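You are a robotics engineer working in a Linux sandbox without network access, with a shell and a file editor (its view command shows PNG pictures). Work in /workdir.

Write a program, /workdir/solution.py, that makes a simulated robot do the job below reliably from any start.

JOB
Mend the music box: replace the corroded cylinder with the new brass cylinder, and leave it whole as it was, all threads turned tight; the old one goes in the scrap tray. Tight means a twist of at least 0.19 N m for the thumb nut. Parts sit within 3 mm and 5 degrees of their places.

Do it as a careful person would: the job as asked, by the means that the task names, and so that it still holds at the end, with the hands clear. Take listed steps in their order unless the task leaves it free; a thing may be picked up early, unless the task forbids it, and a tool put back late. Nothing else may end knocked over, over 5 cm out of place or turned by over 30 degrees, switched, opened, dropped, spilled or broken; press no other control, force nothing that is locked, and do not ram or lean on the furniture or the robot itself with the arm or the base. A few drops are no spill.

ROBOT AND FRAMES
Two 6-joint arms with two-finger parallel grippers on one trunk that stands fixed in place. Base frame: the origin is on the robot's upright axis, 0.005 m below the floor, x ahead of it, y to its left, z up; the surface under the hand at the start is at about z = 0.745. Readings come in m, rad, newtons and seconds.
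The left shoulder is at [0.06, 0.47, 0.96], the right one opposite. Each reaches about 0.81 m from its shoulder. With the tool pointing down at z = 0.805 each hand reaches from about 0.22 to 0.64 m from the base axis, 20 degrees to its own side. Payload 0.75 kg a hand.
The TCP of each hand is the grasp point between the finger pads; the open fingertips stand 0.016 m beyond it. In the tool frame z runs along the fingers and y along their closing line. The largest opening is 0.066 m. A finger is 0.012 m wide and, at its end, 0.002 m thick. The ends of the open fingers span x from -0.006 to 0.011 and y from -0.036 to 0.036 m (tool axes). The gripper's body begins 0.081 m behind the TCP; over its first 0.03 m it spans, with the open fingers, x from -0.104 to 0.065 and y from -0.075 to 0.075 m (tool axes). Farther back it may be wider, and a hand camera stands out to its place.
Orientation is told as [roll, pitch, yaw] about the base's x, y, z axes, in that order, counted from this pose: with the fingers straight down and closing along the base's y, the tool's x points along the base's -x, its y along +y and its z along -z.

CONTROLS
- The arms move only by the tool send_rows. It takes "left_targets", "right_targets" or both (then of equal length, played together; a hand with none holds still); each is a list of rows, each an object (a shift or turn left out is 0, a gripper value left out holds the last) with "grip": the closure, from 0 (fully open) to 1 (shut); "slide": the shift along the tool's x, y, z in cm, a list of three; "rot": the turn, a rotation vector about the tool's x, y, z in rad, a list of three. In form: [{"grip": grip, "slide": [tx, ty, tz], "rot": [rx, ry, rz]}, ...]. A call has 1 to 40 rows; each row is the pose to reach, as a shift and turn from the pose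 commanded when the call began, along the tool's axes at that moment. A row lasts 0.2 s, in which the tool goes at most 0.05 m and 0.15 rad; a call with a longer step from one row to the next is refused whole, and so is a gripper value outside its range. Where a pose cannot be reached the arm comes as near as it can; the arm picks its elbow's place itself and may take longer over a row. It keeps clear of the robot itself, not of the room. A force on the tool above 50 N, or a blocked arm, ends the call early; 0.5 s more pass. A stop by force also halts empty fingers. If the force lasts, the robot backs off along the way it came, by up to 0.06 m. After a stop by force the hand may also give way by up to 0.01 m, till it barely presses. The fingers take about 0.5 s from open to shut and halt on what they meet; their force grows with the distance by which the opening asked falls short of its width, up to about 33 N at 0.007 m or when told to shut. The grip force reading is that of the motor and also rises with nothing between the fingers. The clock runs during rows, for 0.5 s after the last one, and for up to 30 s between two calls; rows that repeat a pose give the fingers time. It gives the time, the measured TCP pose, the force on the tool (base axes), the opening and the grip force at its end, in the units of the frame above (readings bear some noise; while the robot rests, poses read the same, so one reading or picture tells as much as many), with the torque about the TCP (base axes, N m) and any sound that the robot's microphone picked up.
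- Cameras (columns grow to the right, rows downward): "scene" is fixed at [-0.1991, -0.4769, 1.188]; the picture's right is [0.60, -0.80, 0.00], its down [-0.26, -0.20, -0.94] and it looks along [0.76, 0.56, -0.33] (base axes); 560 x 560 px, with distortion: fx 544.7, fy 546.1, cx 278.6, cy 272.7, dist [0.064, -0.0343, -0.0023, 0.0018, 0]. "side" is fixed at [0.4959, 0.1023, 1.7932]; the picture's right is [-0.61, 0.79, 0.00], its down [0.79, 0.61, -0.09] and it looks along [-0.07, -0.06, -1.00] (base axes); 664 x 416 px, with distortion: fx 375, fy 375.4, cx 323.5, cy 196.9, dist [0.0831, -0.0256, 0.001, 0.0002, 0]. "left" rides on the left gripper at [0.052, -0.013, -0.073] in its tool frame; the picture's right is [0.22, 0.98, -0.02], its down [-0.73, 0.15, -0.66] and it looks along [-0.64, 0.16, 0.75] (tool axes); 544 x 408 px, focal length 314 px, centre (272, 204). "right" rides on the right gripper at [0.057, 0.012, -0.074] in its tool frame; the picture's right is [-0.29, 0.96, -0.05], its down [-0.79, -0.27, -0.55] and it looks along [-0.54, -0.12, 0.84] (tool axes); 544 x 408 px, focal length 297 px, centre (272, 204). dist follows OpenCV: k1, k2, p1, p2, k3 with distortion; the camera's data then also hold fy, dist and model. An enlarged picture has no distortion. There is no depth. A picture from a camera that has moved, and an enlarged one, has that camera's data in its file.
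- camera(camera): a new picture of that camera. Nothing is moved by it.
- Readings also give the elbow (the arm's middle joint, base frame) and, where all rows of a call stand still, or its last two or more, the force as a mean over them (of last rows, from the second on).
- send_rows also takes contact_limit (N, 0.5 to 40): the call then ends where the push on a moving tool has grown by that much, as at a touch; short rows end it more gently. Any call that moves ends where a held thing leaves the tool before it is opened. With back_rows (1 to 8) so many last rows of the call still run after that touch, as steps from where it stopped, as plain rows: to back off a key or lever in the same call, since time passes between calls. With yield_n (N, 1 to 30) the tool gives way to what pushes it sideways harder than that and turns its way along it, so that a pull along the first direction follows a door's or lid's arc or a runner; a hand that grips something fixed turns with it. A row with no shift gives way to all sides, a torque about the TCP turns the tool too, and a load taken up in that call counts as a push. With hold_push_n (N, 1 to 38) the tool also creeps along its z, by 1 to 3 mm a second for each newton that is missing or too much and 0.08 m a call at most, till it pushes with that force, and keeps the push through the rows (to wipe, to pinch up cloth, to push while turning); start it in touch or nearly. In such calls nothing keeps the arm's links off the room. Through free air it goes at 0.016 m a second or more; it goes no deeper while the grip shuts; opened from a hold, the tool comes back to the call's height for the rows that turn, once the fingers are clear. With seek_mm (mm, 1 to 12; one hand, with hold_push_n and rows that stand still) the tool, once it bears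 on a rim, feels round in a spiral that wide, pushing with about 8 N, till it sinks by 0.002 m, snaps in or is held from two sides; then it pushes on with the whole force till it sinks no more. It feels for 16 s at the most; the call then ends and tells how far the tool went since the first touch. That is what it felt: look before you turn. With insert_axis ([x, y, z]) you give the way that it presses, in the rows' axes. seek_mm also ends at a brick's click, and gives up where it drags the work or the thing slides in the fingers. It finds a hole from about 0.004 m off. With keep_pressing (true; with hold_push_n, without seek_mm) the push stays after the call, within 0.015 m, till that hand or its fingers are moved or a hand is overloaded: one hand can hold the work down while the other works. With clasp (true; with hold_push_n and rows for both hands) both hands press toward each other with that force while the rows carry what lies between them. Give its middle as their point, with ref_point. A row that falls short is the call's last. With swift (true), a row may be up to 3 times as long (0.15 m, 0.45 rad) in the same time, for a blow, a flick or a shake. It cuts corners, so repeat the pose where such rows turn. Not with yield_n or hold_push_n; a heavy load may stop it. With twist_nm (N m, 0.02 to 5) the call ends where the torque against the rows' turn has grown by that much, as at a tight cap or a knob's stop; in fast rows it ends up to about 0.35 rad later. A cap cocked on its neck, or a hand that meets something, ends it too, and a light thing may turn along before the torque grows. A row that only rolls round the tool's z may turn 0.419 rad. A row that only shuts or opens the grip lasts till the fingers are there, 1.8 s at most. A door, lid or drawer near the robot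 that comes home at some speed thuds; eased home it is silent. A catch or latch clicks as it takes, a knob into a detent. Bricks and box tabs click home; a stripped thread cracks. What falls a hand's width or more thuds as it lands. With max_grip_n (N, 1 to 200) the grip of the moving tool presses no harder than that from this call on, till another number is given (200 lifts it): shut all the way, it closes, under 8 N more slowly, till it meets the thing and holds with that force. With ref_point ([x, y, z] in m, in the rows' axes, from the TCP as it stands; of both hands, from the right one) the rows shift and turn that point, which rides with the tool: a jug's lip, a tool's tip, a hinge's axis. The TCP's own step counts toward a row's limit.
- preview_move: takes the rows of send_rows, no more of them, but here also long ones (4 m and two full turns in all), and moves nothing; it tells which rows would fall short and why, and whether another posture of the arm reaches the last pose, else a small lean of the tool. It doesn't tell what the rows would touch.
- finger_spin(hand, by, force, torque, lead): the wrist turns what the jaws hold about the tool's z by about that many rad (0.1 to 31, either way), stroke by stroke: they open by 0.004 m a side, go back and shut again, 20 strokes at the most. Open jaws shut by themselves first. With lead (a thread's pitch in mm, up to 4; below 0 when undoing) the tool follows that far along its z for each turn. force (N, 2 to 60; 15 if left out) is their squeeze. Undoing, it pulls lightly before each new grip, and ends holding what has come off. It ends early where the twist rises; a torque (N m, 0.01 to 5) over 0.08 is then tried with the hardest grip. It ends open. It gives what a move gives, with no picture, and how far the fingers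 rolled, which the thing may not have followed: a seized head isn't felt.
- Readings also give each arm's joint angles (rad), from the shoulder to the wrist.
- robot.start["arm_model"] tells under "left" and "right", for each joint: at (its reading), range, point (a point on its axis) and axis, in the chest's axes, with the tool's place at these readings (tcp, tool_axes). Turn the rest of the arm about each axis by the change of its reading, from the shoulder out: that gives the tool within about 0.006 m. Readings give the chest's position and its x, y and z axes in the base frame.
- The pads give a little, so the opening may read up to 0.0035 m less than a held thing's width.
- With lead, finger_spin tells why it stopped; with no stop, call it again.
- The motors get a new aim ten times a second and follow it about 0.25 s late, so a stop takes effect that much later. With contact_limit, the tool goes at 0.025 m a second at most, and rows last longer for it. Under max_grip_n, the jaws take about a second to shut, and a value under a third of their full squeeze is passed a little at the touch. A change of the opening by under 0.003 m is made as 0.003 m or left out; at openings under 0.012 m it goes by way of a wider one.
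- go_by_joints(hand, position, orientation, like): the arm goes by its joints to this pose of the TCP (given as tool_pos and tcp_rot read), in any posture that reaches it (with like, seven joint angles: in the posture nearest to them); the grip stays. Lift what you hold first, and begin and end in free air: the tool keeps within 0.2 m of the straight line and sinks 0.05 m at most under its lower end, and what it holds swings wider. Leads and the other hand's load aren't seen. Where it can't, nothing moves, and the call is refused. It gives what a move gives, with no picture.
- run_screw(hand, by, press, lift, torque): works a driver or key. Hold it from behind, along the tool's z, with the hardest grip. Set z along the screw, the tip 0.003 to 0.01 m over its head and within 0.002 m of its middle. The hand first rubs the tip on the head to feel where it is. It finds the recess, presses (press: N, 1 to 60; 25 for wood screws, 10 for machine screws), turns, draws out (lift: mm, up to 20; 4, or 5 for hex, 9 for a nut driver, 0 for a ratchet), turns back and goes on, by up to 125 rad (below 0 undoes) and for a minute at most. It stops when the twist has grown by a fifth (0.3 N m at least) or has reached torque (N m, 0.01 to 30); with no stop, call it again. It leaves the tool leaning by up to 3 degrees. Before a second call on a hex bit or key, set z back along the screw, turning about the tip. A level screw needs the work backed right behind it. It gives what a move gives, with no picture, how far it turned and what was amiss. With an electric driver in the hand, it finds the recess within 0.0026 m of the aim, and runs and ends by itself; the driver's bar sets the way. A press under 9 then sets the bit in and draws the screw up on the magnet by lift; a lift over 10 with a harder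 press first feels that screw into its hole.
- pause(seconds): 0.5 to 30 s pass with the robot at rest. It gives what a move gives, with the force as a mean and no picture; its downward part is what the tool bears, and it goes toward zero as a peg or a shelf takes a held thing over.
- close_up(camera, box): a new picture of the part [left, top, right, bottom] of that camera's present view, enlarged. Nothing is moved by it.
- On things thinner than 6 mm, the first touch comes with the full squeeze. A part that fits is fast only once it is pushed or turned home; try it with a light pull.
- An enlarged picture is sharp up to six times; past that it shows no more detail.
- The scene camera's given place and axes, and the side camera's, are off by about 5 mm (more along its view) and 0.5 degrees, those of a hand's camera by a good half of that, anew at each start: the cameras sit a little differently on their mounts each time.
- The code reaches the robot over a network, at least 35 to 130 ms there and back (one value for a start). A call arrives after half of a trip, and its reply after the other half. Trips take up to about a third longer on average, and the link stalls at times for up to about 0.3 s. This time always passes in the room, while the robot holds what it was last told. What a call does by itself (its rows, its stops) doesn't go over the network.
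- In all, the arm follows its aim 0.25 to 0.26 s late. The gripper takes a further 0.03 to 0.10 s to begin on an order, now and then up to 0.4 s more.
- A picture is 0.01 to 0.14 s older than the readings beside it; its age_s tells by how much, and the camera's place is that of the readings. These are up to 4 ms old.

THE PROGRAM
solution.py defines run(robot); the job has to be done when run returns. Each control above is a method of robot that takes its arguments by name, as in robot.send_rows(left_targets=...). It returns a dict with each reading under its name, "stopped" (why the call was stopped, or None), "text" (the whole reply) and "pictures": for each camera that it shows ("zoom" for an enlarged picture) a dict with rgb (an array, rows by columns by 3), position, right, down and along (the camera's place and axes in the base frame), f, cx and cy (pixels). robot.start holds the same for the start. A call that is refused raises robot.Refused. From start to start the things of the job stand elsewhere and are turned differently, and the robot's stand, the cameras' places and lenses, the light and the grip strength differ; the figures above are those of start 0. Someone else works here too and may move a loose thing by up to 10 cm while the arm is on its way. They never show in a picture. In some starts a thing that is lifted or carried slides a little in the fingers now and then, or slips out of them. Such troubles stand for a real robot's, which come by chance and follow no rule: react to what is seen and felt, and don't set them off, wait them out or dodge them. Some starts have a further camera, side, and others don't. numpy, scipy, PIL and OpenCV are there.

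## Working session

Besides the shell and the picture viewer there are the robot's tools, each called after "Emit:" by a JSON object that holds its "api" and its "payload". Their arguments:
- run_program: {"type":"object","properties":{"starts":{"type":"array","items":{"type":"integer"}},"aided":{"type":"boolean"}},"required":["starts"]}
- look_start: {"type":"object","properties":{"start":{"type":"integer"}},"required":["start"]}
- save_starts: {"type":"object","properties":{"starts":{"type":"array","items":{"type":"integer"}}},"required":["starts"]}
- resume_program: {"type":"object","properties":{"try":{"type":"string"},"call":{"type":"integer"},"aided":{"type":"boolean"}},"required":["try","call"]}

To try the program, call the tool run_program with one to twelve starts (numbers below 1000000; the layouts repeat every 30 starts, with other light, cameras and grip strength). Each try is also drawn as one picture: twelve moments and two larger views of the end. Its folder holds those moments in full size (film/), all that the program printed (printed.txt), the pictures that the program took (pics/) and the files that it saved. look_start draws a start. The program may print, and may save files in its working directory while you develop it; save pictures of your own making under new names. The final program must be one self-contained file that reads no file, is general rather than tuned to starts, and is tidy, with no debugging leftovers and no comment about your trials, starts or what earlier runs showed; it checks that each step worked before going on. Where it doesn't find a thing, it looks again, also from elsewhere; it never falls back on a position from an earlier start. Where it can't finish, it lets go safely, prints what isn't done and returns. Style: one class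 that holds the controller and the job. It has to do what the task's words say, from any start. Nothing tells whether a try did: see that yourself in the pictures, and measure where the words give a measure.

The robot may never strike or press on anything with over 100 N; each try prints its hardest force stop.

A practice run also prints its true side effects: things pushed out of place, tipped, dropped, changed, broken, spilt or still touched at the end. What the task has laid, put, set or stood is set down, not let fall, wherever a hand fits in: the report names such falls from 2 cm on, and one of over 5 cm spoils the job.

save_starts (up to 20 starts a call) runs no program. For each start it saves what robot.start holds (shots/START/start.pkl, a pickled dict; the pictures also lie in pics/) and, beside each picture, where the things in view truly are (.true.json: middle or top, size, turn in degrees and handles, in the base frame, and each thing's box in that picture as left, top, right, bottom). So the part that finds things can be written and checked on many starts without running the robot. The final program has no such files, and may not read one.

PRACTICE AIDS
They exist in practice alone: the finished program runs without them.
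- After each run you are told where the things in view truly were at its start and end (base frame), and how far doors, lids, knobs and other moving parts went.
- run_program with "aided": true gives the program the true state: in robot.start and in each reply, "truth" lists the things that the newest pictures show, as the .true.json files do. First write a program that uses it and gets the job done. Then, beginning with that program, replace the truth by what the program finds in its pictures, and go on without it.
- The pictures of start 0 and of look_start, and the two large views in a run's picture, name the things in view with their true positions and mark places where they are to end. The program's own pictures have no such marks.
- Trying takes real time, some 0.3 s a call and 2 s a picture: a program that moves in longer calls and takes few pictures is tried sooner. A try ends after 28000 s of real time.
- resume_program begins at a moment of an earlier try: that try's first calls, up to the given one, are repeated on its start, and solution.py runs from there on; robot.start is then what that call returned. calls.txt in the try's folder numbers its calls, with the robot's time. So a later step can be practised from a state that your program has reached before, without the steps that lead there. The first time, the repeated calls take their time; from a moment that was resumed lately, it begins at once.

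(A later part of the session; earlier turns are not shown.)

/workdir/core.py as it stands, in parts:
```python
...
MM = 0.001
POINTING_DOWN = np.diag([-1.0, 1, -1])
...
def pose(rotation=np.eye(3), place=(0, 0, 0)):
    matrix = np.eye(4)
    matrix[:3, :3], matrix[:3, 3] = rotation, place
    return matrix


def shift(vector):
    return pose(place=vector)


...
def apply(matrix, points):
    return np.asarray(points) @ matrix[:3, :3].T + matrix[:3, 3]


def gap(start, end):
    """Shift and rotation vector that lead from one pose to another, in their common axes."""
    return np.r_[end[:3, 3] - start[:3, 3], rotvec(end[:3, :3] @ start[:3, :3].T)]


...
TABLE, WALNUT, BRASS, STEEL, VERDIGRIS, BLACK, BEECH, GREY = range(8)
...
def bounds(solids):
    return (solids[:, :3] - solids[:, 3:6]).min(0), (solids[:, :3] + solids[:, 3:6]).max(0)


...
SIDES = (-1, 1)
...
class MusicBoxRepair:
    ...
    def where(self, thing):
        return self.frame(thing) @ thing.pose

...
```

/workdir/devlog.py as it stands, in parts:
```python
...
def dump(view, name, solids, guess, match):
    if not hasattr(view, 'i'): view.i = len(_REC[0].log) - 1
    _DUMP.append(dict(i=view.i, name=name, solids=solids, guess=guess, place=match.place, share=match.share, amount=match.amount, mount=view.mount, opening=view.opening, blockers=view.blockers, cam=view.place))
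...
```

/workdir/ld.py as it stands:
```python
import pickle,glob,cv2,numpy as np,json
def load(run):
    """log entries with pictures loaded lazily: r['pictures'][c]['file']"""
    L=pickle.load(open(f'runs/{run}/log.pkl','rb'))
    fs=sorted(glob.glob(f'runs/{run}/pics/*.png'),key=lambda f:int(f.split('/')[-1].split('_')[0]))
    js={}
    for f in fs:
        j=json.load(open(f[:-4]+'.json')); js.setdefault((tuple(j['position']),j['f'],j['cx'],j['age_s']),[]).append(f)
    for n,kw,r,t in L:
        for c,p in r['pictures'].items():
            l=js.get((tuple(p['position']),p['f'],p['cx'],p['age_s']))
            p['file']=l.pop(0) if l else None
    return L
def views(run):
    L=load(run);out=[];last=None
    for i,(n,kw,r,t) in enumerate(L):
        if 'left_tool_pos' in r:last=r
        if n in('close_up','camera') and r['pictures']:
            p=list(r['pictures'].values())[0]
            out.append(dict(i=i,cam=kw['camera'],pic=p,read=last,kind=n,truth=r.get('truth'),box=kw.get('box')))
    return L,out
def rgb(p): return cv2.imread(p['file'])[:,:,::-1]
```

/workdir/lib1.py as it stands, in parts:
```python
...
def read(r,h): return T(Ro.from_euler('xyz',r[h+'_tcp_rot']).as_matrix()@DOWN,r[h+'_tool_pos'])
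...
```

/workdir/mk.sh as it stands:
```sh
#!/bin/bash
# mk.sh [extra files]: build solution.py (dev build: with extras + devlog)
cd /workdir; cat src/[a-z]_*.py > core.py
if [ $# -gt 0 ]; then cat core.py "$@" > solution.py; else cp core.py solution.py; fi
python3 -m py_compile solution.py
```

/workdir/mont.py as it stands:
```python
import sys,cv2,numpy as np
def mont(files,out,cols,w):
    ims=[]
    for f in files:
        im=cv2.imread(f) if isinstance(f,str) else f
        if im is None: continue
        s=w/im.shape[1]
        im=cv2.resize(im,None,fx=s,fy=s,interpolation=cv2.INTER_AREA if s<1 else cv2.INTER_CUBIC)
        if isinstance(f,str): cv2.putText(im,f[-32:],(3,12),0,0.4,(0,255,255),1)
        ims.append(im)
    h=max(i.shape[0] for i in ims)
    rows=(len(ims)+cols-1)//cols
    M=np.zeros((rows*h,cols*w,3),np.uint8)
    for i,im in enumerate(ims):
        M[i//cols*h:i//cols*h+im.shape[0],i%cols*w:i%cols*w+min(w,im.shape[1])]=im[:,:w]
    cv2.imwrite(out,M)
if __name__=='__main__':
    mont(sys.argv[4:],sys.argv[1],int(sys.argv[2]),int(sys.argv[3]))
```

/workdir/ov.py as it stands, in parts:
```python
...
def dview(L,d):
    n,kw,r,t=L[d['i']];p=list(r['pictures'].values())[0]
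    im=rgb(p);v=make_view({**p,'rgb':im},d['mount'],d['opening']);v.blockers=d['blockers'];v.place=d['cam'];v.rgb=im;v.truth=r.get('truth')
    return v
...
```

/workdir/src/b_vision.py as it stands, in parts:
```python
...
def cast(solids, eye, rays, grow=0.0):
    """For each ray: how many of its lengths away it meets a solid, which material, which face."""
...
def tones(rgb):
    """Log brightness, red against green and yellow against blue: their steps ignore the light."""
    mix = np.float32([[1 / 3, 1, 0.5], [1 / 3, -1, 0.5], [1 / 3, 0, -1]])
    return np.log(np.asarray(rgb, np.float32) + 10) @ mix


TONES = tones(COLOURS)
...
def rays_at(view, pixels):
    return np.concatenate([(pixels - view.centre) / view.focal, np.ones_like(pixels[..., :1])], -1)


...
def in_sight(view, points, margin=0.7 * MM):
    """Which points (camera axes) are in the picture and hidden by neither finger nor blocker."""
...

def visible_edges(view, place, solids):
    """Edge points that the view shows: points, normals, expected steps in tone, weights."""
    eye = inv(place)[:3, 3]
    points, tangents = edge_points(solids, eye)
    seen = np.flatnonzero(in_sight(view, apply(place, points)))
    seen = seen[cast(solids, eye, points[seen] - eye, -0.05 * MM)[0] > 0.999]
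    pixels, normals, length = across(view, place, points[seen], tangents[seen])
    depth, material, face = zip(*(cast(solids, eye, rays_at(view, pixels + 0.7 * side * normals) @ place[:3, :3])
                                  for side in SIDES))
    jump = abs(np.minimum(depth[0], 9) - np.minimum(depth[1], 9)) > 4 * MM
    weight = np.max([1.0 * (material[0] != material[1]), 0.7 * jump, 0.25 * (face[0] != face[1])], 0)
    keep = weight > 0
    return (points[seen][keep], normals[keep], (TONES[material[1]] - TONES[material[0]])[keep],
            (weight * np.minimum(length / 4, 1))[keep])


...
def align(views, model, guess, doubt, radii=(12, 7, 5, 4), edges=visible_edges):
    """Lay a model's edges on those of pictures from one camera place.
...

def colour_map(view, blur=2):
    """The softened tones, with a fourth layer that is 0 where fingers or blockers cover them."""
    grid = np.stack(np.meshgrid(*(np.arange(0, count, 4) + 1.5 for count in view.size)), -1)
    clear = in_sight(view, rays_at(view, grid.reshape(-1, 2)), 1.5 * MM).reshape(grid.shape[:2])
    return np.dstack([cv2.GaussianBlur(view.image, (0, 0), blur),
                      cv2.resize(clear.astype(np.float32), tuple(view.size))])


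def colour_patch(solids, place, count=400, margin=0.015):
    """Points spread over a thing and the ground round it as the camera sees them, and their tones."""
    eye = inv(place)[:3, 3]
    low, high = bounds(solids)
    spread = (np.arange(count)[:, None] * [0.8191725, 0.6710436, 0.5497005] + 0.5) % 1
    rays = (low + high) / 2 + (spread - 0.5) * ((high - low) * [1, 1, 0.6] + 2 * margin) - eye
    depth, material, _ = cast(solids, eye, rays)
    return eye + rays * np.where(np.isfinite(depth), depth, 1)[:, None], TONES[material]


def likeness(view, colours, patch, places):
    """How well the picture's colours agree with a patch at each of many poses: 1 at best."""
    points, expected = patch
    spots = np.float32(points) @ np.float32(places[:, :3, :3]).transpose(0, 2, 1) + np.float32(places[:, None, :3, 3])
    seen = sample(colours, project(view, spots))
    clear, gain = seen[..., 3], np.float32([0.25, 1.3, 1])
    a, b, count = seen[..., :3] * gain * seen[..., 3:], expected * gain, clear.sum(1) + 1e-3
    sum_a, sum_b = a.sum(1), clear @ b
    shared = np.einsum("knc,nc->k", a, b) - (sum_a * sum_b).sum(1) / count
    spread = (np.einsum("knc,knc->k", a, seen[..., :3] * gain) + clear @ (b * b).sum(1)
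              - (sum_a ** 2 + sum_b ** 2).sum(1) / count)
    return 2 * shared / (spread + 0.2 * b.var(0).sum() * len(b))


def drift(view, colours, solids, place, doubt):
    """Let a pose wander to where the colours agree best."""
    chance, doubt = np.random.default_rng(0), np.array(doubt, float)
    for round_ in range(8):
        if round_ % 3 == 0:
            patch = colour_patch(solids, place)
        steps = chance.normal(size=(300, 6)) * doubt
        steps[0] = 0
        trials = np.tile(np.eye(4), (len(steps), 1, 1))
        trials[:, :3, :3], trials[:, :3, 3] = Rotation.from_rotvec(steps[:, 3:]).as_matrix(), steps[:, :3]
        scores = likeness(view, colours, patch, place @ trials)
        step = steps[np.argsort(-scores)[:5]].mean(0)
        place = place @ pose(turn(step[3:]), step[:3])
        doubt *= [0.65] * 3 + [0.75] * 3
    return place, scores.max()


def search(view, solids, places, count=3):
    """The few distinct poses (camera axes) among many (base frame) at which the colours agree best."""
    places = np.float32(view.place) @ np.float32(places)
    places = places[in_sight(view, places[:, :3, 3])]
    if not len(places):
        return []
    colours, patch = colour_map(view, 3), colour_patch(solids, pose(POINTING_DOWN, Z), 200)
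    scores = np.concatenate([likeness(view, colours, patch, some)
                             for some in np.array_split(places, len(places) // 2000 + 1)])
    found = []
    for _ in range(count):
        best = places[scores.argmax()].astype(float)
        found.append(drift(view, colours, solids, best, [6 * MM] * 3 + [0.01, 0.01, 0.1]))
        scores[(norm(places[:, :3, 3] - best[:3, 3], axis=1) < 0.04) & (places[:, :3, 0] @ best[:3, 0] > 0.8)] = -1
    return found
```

```bash
cd /workdir && python3 - <<'E'
s=open('src/b_vision.py').read()
old=s[s.index("    depth, material, face = zip("):s.index("    jump = abs(")]
new='''    depth, material, face = zip(*(surfaces(view, place, solids, rays_at(view, pixels + 0.7 * side * normals))
                                  for side in SIDES))
'''
s=s.replace(old,new)
s=s.replace('''def visible_edges(view''','''def surfaces(view, place, solids, rays):
    """What the camera's rays meet on a thing; those that pass it take the material of what lies behind."""
    depth, material, face = cast(solids, inv(place)[:3, 3], rays @ place[:3, :3])
    for others, their_place in view.blockers:
        open_ = material == TABLE
        material[open_] = cast(others, inv(their_place)[:3, 3], rays[open_] @ their_place[:3, :3])[1]
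    return depth, material, face


def visible_edges(view''')
old=s[s.index("def colour_patch"):s.index("def likeness")]
new='''def colour_patch(view, solids, place, count=400, margin=0.015):
    """Points spread over a thing and the ground round it as the camera sees them, and their tones."""
    low, high = bounds(solids)
    spread = (np.arange(count)[:, None] * [0.8191725, 0.6710436, 0.5497005] + 0.5) % 1
    rays = apply(place, (low + high) / 2 + (spread - 0.5) * ((high - low) * [1, 1, 0.6] + 2 * margin))
    depth, material, _ = surfaces(view, place, solids, rays)
    return apply(inv(place), rays * np.where(np.isfinite(depth), depth, 1)[:, None]), TONES[material]


'''
s=s.replace(old,new)
old=s[s.index("def colour_map"):s.index("def colour_patch")]
new='''def colour_map(view, depth, blur=2):
    """The softened tones, with a fourth layer that is 0 where something nearer than depth covers them."""
    grid = np.stack(np.meshgrid(*(np.arange(0, count, 4) + 1.5 for count in view.size)), -1)
    clear = in_sight(view, depth * rays_at(view, grid.reshape(-1, 2)), 0.01 * depth).reshape(grid.shape[:2])
    return np.dstack([cv2.GaussianBlur(view.image, (0, 0), blur),
                      cv2.resize(clear.astype(np.float32), tuple(view.size))])


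'''
s=s.replace(old,new)
s=s.replace("patch = colour_patch(solids, place)","patch = colour_patch(view, solids, place)")
s=s[:s.index("def search")]+'''def search(view, solids, places, count=3):
    """The few distinct poses, near any of these many, that the view bears out best: (merit, pose)."""
    places = np.float32(view.place) @ places
    places = places[in_sight(view, places[:, :3, 3])]
    if not len(places):
        return []
    colours = colour_map(view, 1, blur=3)
    patch = colour_patch(SimpleNamespace(blockers=[]), solids, pose(POINTING_DOWN, Z), 200)
    scores = np.concatenate([likeness(view, colours, patch, some)
                             for some in np.array_split(places, len(places) // 2000 + 1)])
    found = []
    for _ in range(count):
        best = places[scores.argmax()].astype(float)
        scores[(norm(places[:, :3, 3] - best[:3, 3], axis=1) < 0.04) & (places[:, :3, 0] @ best[:3, 0] > 0.8)] = -1
        guess, score = drift(view, colours, solids, best, [6 * MM] * 3 + [0.01, 0.01, 0.1])
        match = align([view], solids, guess, [0.01, 0.01, 0.03, 0.03, 0.03, 0.1], (7, 5, 3, 3))
        found.append((score * match.share * np.sqrt(match.amount), inv(view.place) @ match.place))
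    return found
'''
open('src/b_vision.py','w').write(s)
E
./mk.sh; cat > g2.py <<'E'
import sys
from ov import *
import collections,time
for run in sys.argv[1:]:
    L=load(run);D=pickle.load(open(f'runs/{run}/dump.pkl','rb'));S=collections.defaultdict(list)
    for d in D:
        if d['i']<0: continue
        if d['name']=='box': S['box'].append((d['share'],d['share'],0,0));continue
        v=dview(L,d);t=time.time()
        m=align([v],d['solids'],d['guess'] if 'nut' in d['name'] else d['place'],[2*MM]*3+[.02]*3)
        S[d['name'][-9:] if 'nut' in d['name'] else d['name'][:6]].append((d['share'],m.share,norm(m.place[:3,3]-d['place'][:3,3])*1e3,time.time()-t))
    for k,a in S.items():
        a=np.array(a);print(run,k,len(a),'old',np.percentile(a[:,0],[0,10,50]).round(2),'new',np.percentile(a[:,1],[0,10,50]).round(2),'move',np.percentile(a[:,2],[50,100]).round(1),'t %.2f'%a[:,3].mean())
E
export OMP_NUM_THREADS=1 OPENBLAS_NUM_THREADS=1; python3 g2.py 011_start0 011_start4 011_start12; python3 tc.py 011_start0 right 636 646 | cut -c1-170
```

```text
011_start0 box 62 old [0.55 0.59 0.61] new [0.55 0.59 0.61] move [0. 0.] t 0.00
011_start0 thumb nut 45 old [0.49 0.51 0.59] new [0.59 0.6  0.63] move [0.6 1. ] t 0.01
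011_start0 bridge 5 old [0.45 0.5  0.6 ] new [0.52 0.54 0.6 ] move [0.3 1.4] t 0.02
011_start0 corrod 5 old [0.69 0.7  0.74] new [0.69 0.7  0.74] move [0.2 0.3] t 0.02
011_start0 scrap  1 old [0.5 0.5 0.5] new [0.51 0.51 0.51] move [0.1 0.1] t 0.05
011_start0 brass  13 old [0.26 0.29 0.35] new [0.47 0.52 0.6 ] move [0.5 1.6] t 0.02
011_start4 box 74 old [0.54 0.55 0.59] new [0.54 0.55 0.59] move [0. 0.] t 0.00
011_start4 thumb nut 54 old [0.31 0.41 0.45] new [0.42 0.45 0.48] move [0.3 1.1] t 0.01
011_start4 bridge 5 old [0.66 0.66 0.67] new [0.66 0.66 0.68] move [0.1 0.3] t 0.02
011_start4 corrod 10 old [0.65 0.66 0.75] new [0.68 0.68 0.74] move [0.3 0.7] t 0.02
011_start4 scrap  1 old [0.54 0.54 0.54] new [0.56 0.56 0.56] move [0.3 0.3] t 0.05
011_start4 brass  16 old [0.21 0.25 0.33] new [0.37 0.4  0.46] move [0.3 1. ] t 0.02
011_start12 box 87 old [0.55 0.57 0.62] new [0.55 0.57 0.62] move [0. 0.] t 0.00
011_start12 thumb nut 81 old [0.41 0.51 0.58] new [0.51 0.58 0.61] move [0.2 1.7] t 0.01
011_start12 bridge 12 old [0.63 0.67 0.68] new [0.64 0.68 0.69] move [0.2 0.6] t 0.02
011_start12 corrod 5 old [0.72 0.73 0.77] new [0.72 0.73 0.76] move [0.2 0.7] t 0.02
011_start12 scrap  1 old [0.51 0.51 0.51] new [0.51 0.51 0.51] move [0.1 0.1] t 0.05
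011_start12 brass  12 old [0.34 0.36 0.65] new [0.49 0.54 0.66] move [0.1 1.2] t 0.02
636  2 rz 0.00 w27.4 pos   0.0   0.0   0.0 cmd   0.9   2.8   5.6 lag   3  -6  -7  -3  -0   6 f   0.9   1.0   2.4 tz 0.06 
637  2 rz-0.00 w27.4 pos  -0.3  -0.5  -3.2 cmd  -0.0   3.0   1.8 lag   4  -4  -9  -1   1   2 f   1.2   0.8   1.8 tz 0.02 
638  2 rz-0.00 w27.4 pos  -0.5   0.1  -7.7 cmd   0.4   4.6  -0.5 lag   4  -7  -9   2  -2  -2 f  -5.2  -5.5   1.9 tz 0.00 
639  2 rz 0.00 w27.4 pos   0.3   0.6  -7.7 cmd   1.8   4.4  -2.7 lag   1  -4  -6   4  -9  -4 f  -6.4  -6.9   5.3 tz 0.03 
640  2 rz 0.00 w27.4 pos   0.2   2.0  -7.9 cmd   0.9   3.4  -6.3 lag   1  -1  -3  -1  -1  -1 f   4.0   2.0  10.5 tz 0.07 
641  1 rz-0.00 w27.4 pos   0.1   2.0  -7.9 cmd   2.3   4.7   2.8 lag   1 -16  -3  -1  -2  -1 f  -1.5  -0.6   4.1 tz-0.09 
643 10 rz-0.00 w 0.0 pos  -3.5  -0.1   6.7 cmd  -3.5  -0.1   6.7 lag  -0  -0  -1  -1   3   1 f   4.5   5.7   0.7 tz 0.03 stopped in row 6 (right hand): the held thing lef
```

```bash
cd /workdir && for r in 4 0; do sed -n '/^pick brass/,/^Traceback/p' runs/011_start$r/out.txt | grep -v "learn\|settle\|lower" | sed 's/thumb([^)]*)//g; s/corro([^)]*)//; s/beari([^)]*)//' | cut -c1-110 | paste - - | cut -c1-200 | head -14; done; grep -h "TEXT\|sound" runs/011_start*/out.txt | cut -c1-150 | head
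```

```text
pick brass cylinder	   T music(549,-184,784 y-116 t0) brass(478,-388,774 y-76 t0)    
   see brass cylinder q 0.55 n 68 [-0.1 -0.8 -0.9|0.0 -0.2 0.0]	   T music(549,-184,784 y-116 t0) brass(478,-388,774 y-76 t0)    
   see brass cylinder q 0.60 n 68 [0.9 -0.1 -0.6|-0.0 -0.0 0.1]	   grip 28.4 of 29.3
   T music(549,-184,784 y-116 t0) brass(475,-387,799 y-75 t0)    	   see brass cylinder q 0.63 n 65 [0.2 -0.3 0.4|-0.0 0.4 -0.1]
fit brass cylinder	   T music(549,-184,784 y-116 t0) brass(548,-183,838 y-115 t7)    
   see brass cylinder q 0.33 n 34 [3.8 -0.4 -0.6|-12.1 1.8 -0.5]	   T music(549,-184,784 y-116 t0) brass(549,-180,816 y-116 t19)    
   see brass cylinder q 0.31 n 31 [0.2 -0.1 -0.1|-0.0 0.3 -0.0]	   T music(549,-184,784 y-116 t0) brass(552,-180,811 y-115 t18)    
   see brass cylinder q 0.25 n 25 [-0.1 0.0 -0.5|0.0 -0.1 1.3]	Trouble put_in the brass cylinder isn't seen in the hand @ 713
fit brass cylinder	   T music(549,-184,784 y-116 t0) brass(551,-180,838 y-115 t11)    
   see brass cylinder q 0.33 n 34 [-0.9 -0.2 -1.1|-0.0 1.8 1.2]	   T music(549,-184,784 y-116 t0) brass(550,-181,820 y-116 t11)    
   see brass cylinder q 0.32 n 33 [-0.0 -0.0 0.1|-0.0 0.4 0.1]	   T music(549,-184,784 y-116 t0) brass(550,-182,809 y-115 t11)    
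   see brass cylinder q 0.28 n 28 [-0.6 -0.1 -0.6|-0.0 1.0 1.0]	Trouble put_in the brass cylinder isn't seen in the hand @ 739
fit brass cylinder	   T music(549,-184,784 y-116 t0) brass(551,-182,839 y-115 t10)    
   see brass cylinder q 0.35 n 35 [-0.8 -0.0 -0.7|0.0 1.2 0.9]	   T music(549,-184,784 y-116 t0) brass(550,-181,821 y-116 t10)    
pick brass cylinder	   T music(438,-10,789 y-79 t0) brass(449,-261,778 y-99 t0)    
   see brass cylinder q 0.64 n 93 [-1.1 -0.3 -0.4|0.0 -0.3 0.1]	   T music(438,-10,789 y-79 t0) brass(449,-261,778 y-99 t0)    
   see brass cylinder q 0.66 n 80 [0.0 0.4 -0.7|-0.0 -0.1 0.0]	   grip 28.1 of 29.1
   T music(438,-10,789 y-79 t0) brass(447,-262,806 y-99 t0)    	   see brass cylinder q 0.68 n 73 [-0.2 -0.3 0.4|-0.0 0.0 -0.1]
fit brass cylinder	   T music(438,-10,789 y-79 t0) brass(436,-12,841 y-79 t6)    
   see brass cylinder q 0.41 n 45 [0.8 -0.2 -0.6|-0.0 -0.0 0.0]	   T music(438,-10,789 y-79 t0) brass(437,-12,822 y-80 t6)    
   see brass cylinder q 0.35 n 38 [0.6 -0.2 -0.5|-0.0 -0.1 0.1]	   T music(438,-10,789 y-79 t0) brass(438,-9,810 y-79 t7)    
   see brass cylinder q 0.29 n 32 [0.5 -0.0 -0.2|0.0 -0.3 0.2]	Trouble put_in the brass cylinder isn't seen in the hand @ 590
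fit brass cylinder	   T music(438,-11,789 y-79 t0) brass(439,-9,838 y-80 t2)    
   see brass cylinder q 0.35 n 40 [-0.8 0.4 -2.9|0.0 0.8 -0.6]	   T music(438,-11,789 y-79 t0) brass(436,-11,822 y-79 t3)    
   see brass cylinder q 0.31 n 35 [0.3 -0.2 -0.5|-0.0 -0.2 0.1]	   T music(438,-11,789 y-79 t0) brass(438,-10,810 y-79 t2)    
   see brass cylinder q 0.29 n 31 [-0.1 0.1 -0.3|-0.0 0.1 0.6]	Trouble put_in the brass cylinder isn't seen in the hand @ 616
fit brass cylinder	   T music(436,-12,789 y-79 t0) brass(436,-10,838 y-79 t2)    
   see brass cylinder q 0.36 n 41 [-0.9 0.2 -2.0|0.0 -0.7 0.0]	   T music(436,-12,789 y-79 t0) brass(436,-13,823 y-79 t2)    
   TEXT 643 ['stopped in row 6 (right hand): the held thing left the tool; the commanded pose is now the measured one']
   TEXT 403 ["right hand out of reach, approached as far as the arm can: row 2 (row 2: the arm would meet the robot's body; short by 0.003 m and 0.0 r
   TEXT 415 ["right hand out of reach, approached as far as the arm can: row 1 (row 1: the arm would meet the robot's body; short by 0.003 m and 0.0 r
```

```bash
cd /workdir && cat > g3.py <<'E'
from ov import *
F=lambda e:'[%.1f %.1f %.1f|%.1f %.1f %.1f]' % (*e[:3] * 1e3, *np.degrees(e[3:]))
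for run,ids in(('0',[573,577,579,589]),('4',[693,697,699,712]),('12',[557,560,562,572])):
    L=load('011_start'+run);D={d['i']:d for d in pickle.load(open(f'runs/011_start{run}/dump.pkl','rb')) if d['name'][:5]=='brass'}
    ref=D[ids[0]]['place']
    for i in ids:
        d=D[i];v=dview(L,d);doubt=[2*MM]*3+[.001,.04,.04]
        m=align([v],d['solids'],ref,doubt)
        m2=align([v],d['solids'],ref,doubt,(5,4,3))
        o=[align([v],d['solids'],ref@shift(X*x*MM),doubt) for x in(-8,8)]
        g,c=drift(v,colour_map(v,ref[2,3]),d['solids'],ref,doubt)
        print(run,i,'%.2f'%m.share,F(gap(np.eye(4),inv(ref)@m.place)),'%.2f'%m2.share,F(gap(np.eye(4),inv(ref)@m2.place)),['%.2f %.1f'%(k.share,(inv(ref)@k.place)[0,3]*1e3) for k in o],'c %.2f'%c,F(gap(np.eye(4),inv(ref)@g)))
E
export OMP_NUM_THREADS=1 OPENBLAS_NUM_THREADS=1; python3 g3.py;python3 ov.py 011_start4 v/a.png 2 800 693 697
```

```text
0 573 0.68 [-0.0 0.0 0.0|-0.0 0.0 -0.0] 0.64 [0.2 -0.0 -0.0|0.0 0.1 -0.0] ['0.58 -7.5', '0.48 7.0'] c 0.65 [-0.8 3.6 -3.1|-0.1 -3.7 -3.7]
0 577 0.60 [-0.2 0.2 0.7|0.0 0.5 -0.1] 0.55 [-0.2 0.2 0.7|0.0 0.6 -0.1] ['0.45 -8.6', '0.38 8.6'] c 0.54 [0.4 2.1 3.2|-0.1 3.0 -2.8]
0 579 0.60 [-0.2 0.2 0.6|-0.0 0.3 0.0] 0.55 [-0.1 0.2 0.6|-0.0 0.4 -0.0] ['0.47 -8.1', '0.37 7.4'] c 0.55 [0.1 2.5 3.8|-0.1 0.7 -3.4]
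0 589 0.59 [-0.2 0.2 0.6|-0.0 -0.2 0.2] 0.53 [-0.1 0.2 0.7|-0.0 -0.2 0.1] ['0.51 -8.4', '0.42 8.1'] c 0.44 [-0.3 4.2 -0.5|-0.0 -1.0 -1.0]
4 693 0.63 [0.1 0.0 0.0|-0.0 0.1 -0.0] 0.61 [0.1 0.0 0.0|-0.0 0.1 -0.0] ['0.50 -7.5', '0.49 5.4'] c 0.45 [1.0 0.4 -1.2|-0.0 -1.9 -0.2]
4 697 0.51 [-0.4 0.1 0.6|0.0 0.3 0.0] 0.46 [-0.5 0.1 0.6|-0.0 0.3 0.0] ['0.40 -8.5', '0.37 7.8'] c 0.46 [-1.8 1.3 3.1|-0.0 -1.4 -0.6]
4 699 0.52 [-0.9 0.1 0.8|0.0 0.1 0.1] 0.46 [-1.2 0.2 0.9|0.0 0.1 0.1] ['0.46 -8.2', '0.40 7.7'] c 0.40 [3.0 -1.7 2.7|-0.1 -9.1 -3.3]
4 712 0.46 [-1.2 -0.3 -0.3|0.0 1.7 0.8] 0.44 [0.3 0.2 1.3|-0.0 2.2 0.4] ['0.46 -6.8', '0.39 8.3'] c 0.34 [-2.0 4.9 0.2|0.1 -2.0 -2.9]
12 557 0.72 [-0.0 -0.0 0.1|-0.0 0.1 0.0] 0.68 [-0.0 -0.1 0.2|-0.0 0.1 0.0] ['0.48 -7.1', '0.49 6.9'] c 0.75 [-0.1 1.3 -2.5|-0.0 -2.6 -0.3]
12 560 0.66 [-0.2 0.1 0.3|-0.0 0.4 0.2] 0.62 [-0.2 0.1 0.4|-0.0 0.5 0.2] ['0.48 -6.4', '0.49 7.1'] c 0.72 [2.6 0.7 -1.7|-0.0 -1.1 -0.5]
12 562 0.63 [-0.2 0.0 0.7|-0.0 0.6 0.3] 0.60 [-0.3 0.0 0.7|0.0 0.6 0.3] ['0.45 -6.8', '0.43 7.1'] c 0.70 [-1.8 -0.5 0.8|-0.0 -0.5 2.0]
12 572 0.60 [-0.2 -0.0 0.9|-0.0 -0.4 0.2] 0.56 [-0.3 -0.1 1.0|-0.0 -0.3 0.3] ['0.46 -7.9', '0.43 6.9'] c 0.63 [0.9 1.6 1.1|-0.0 0.1 -0.1]
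```

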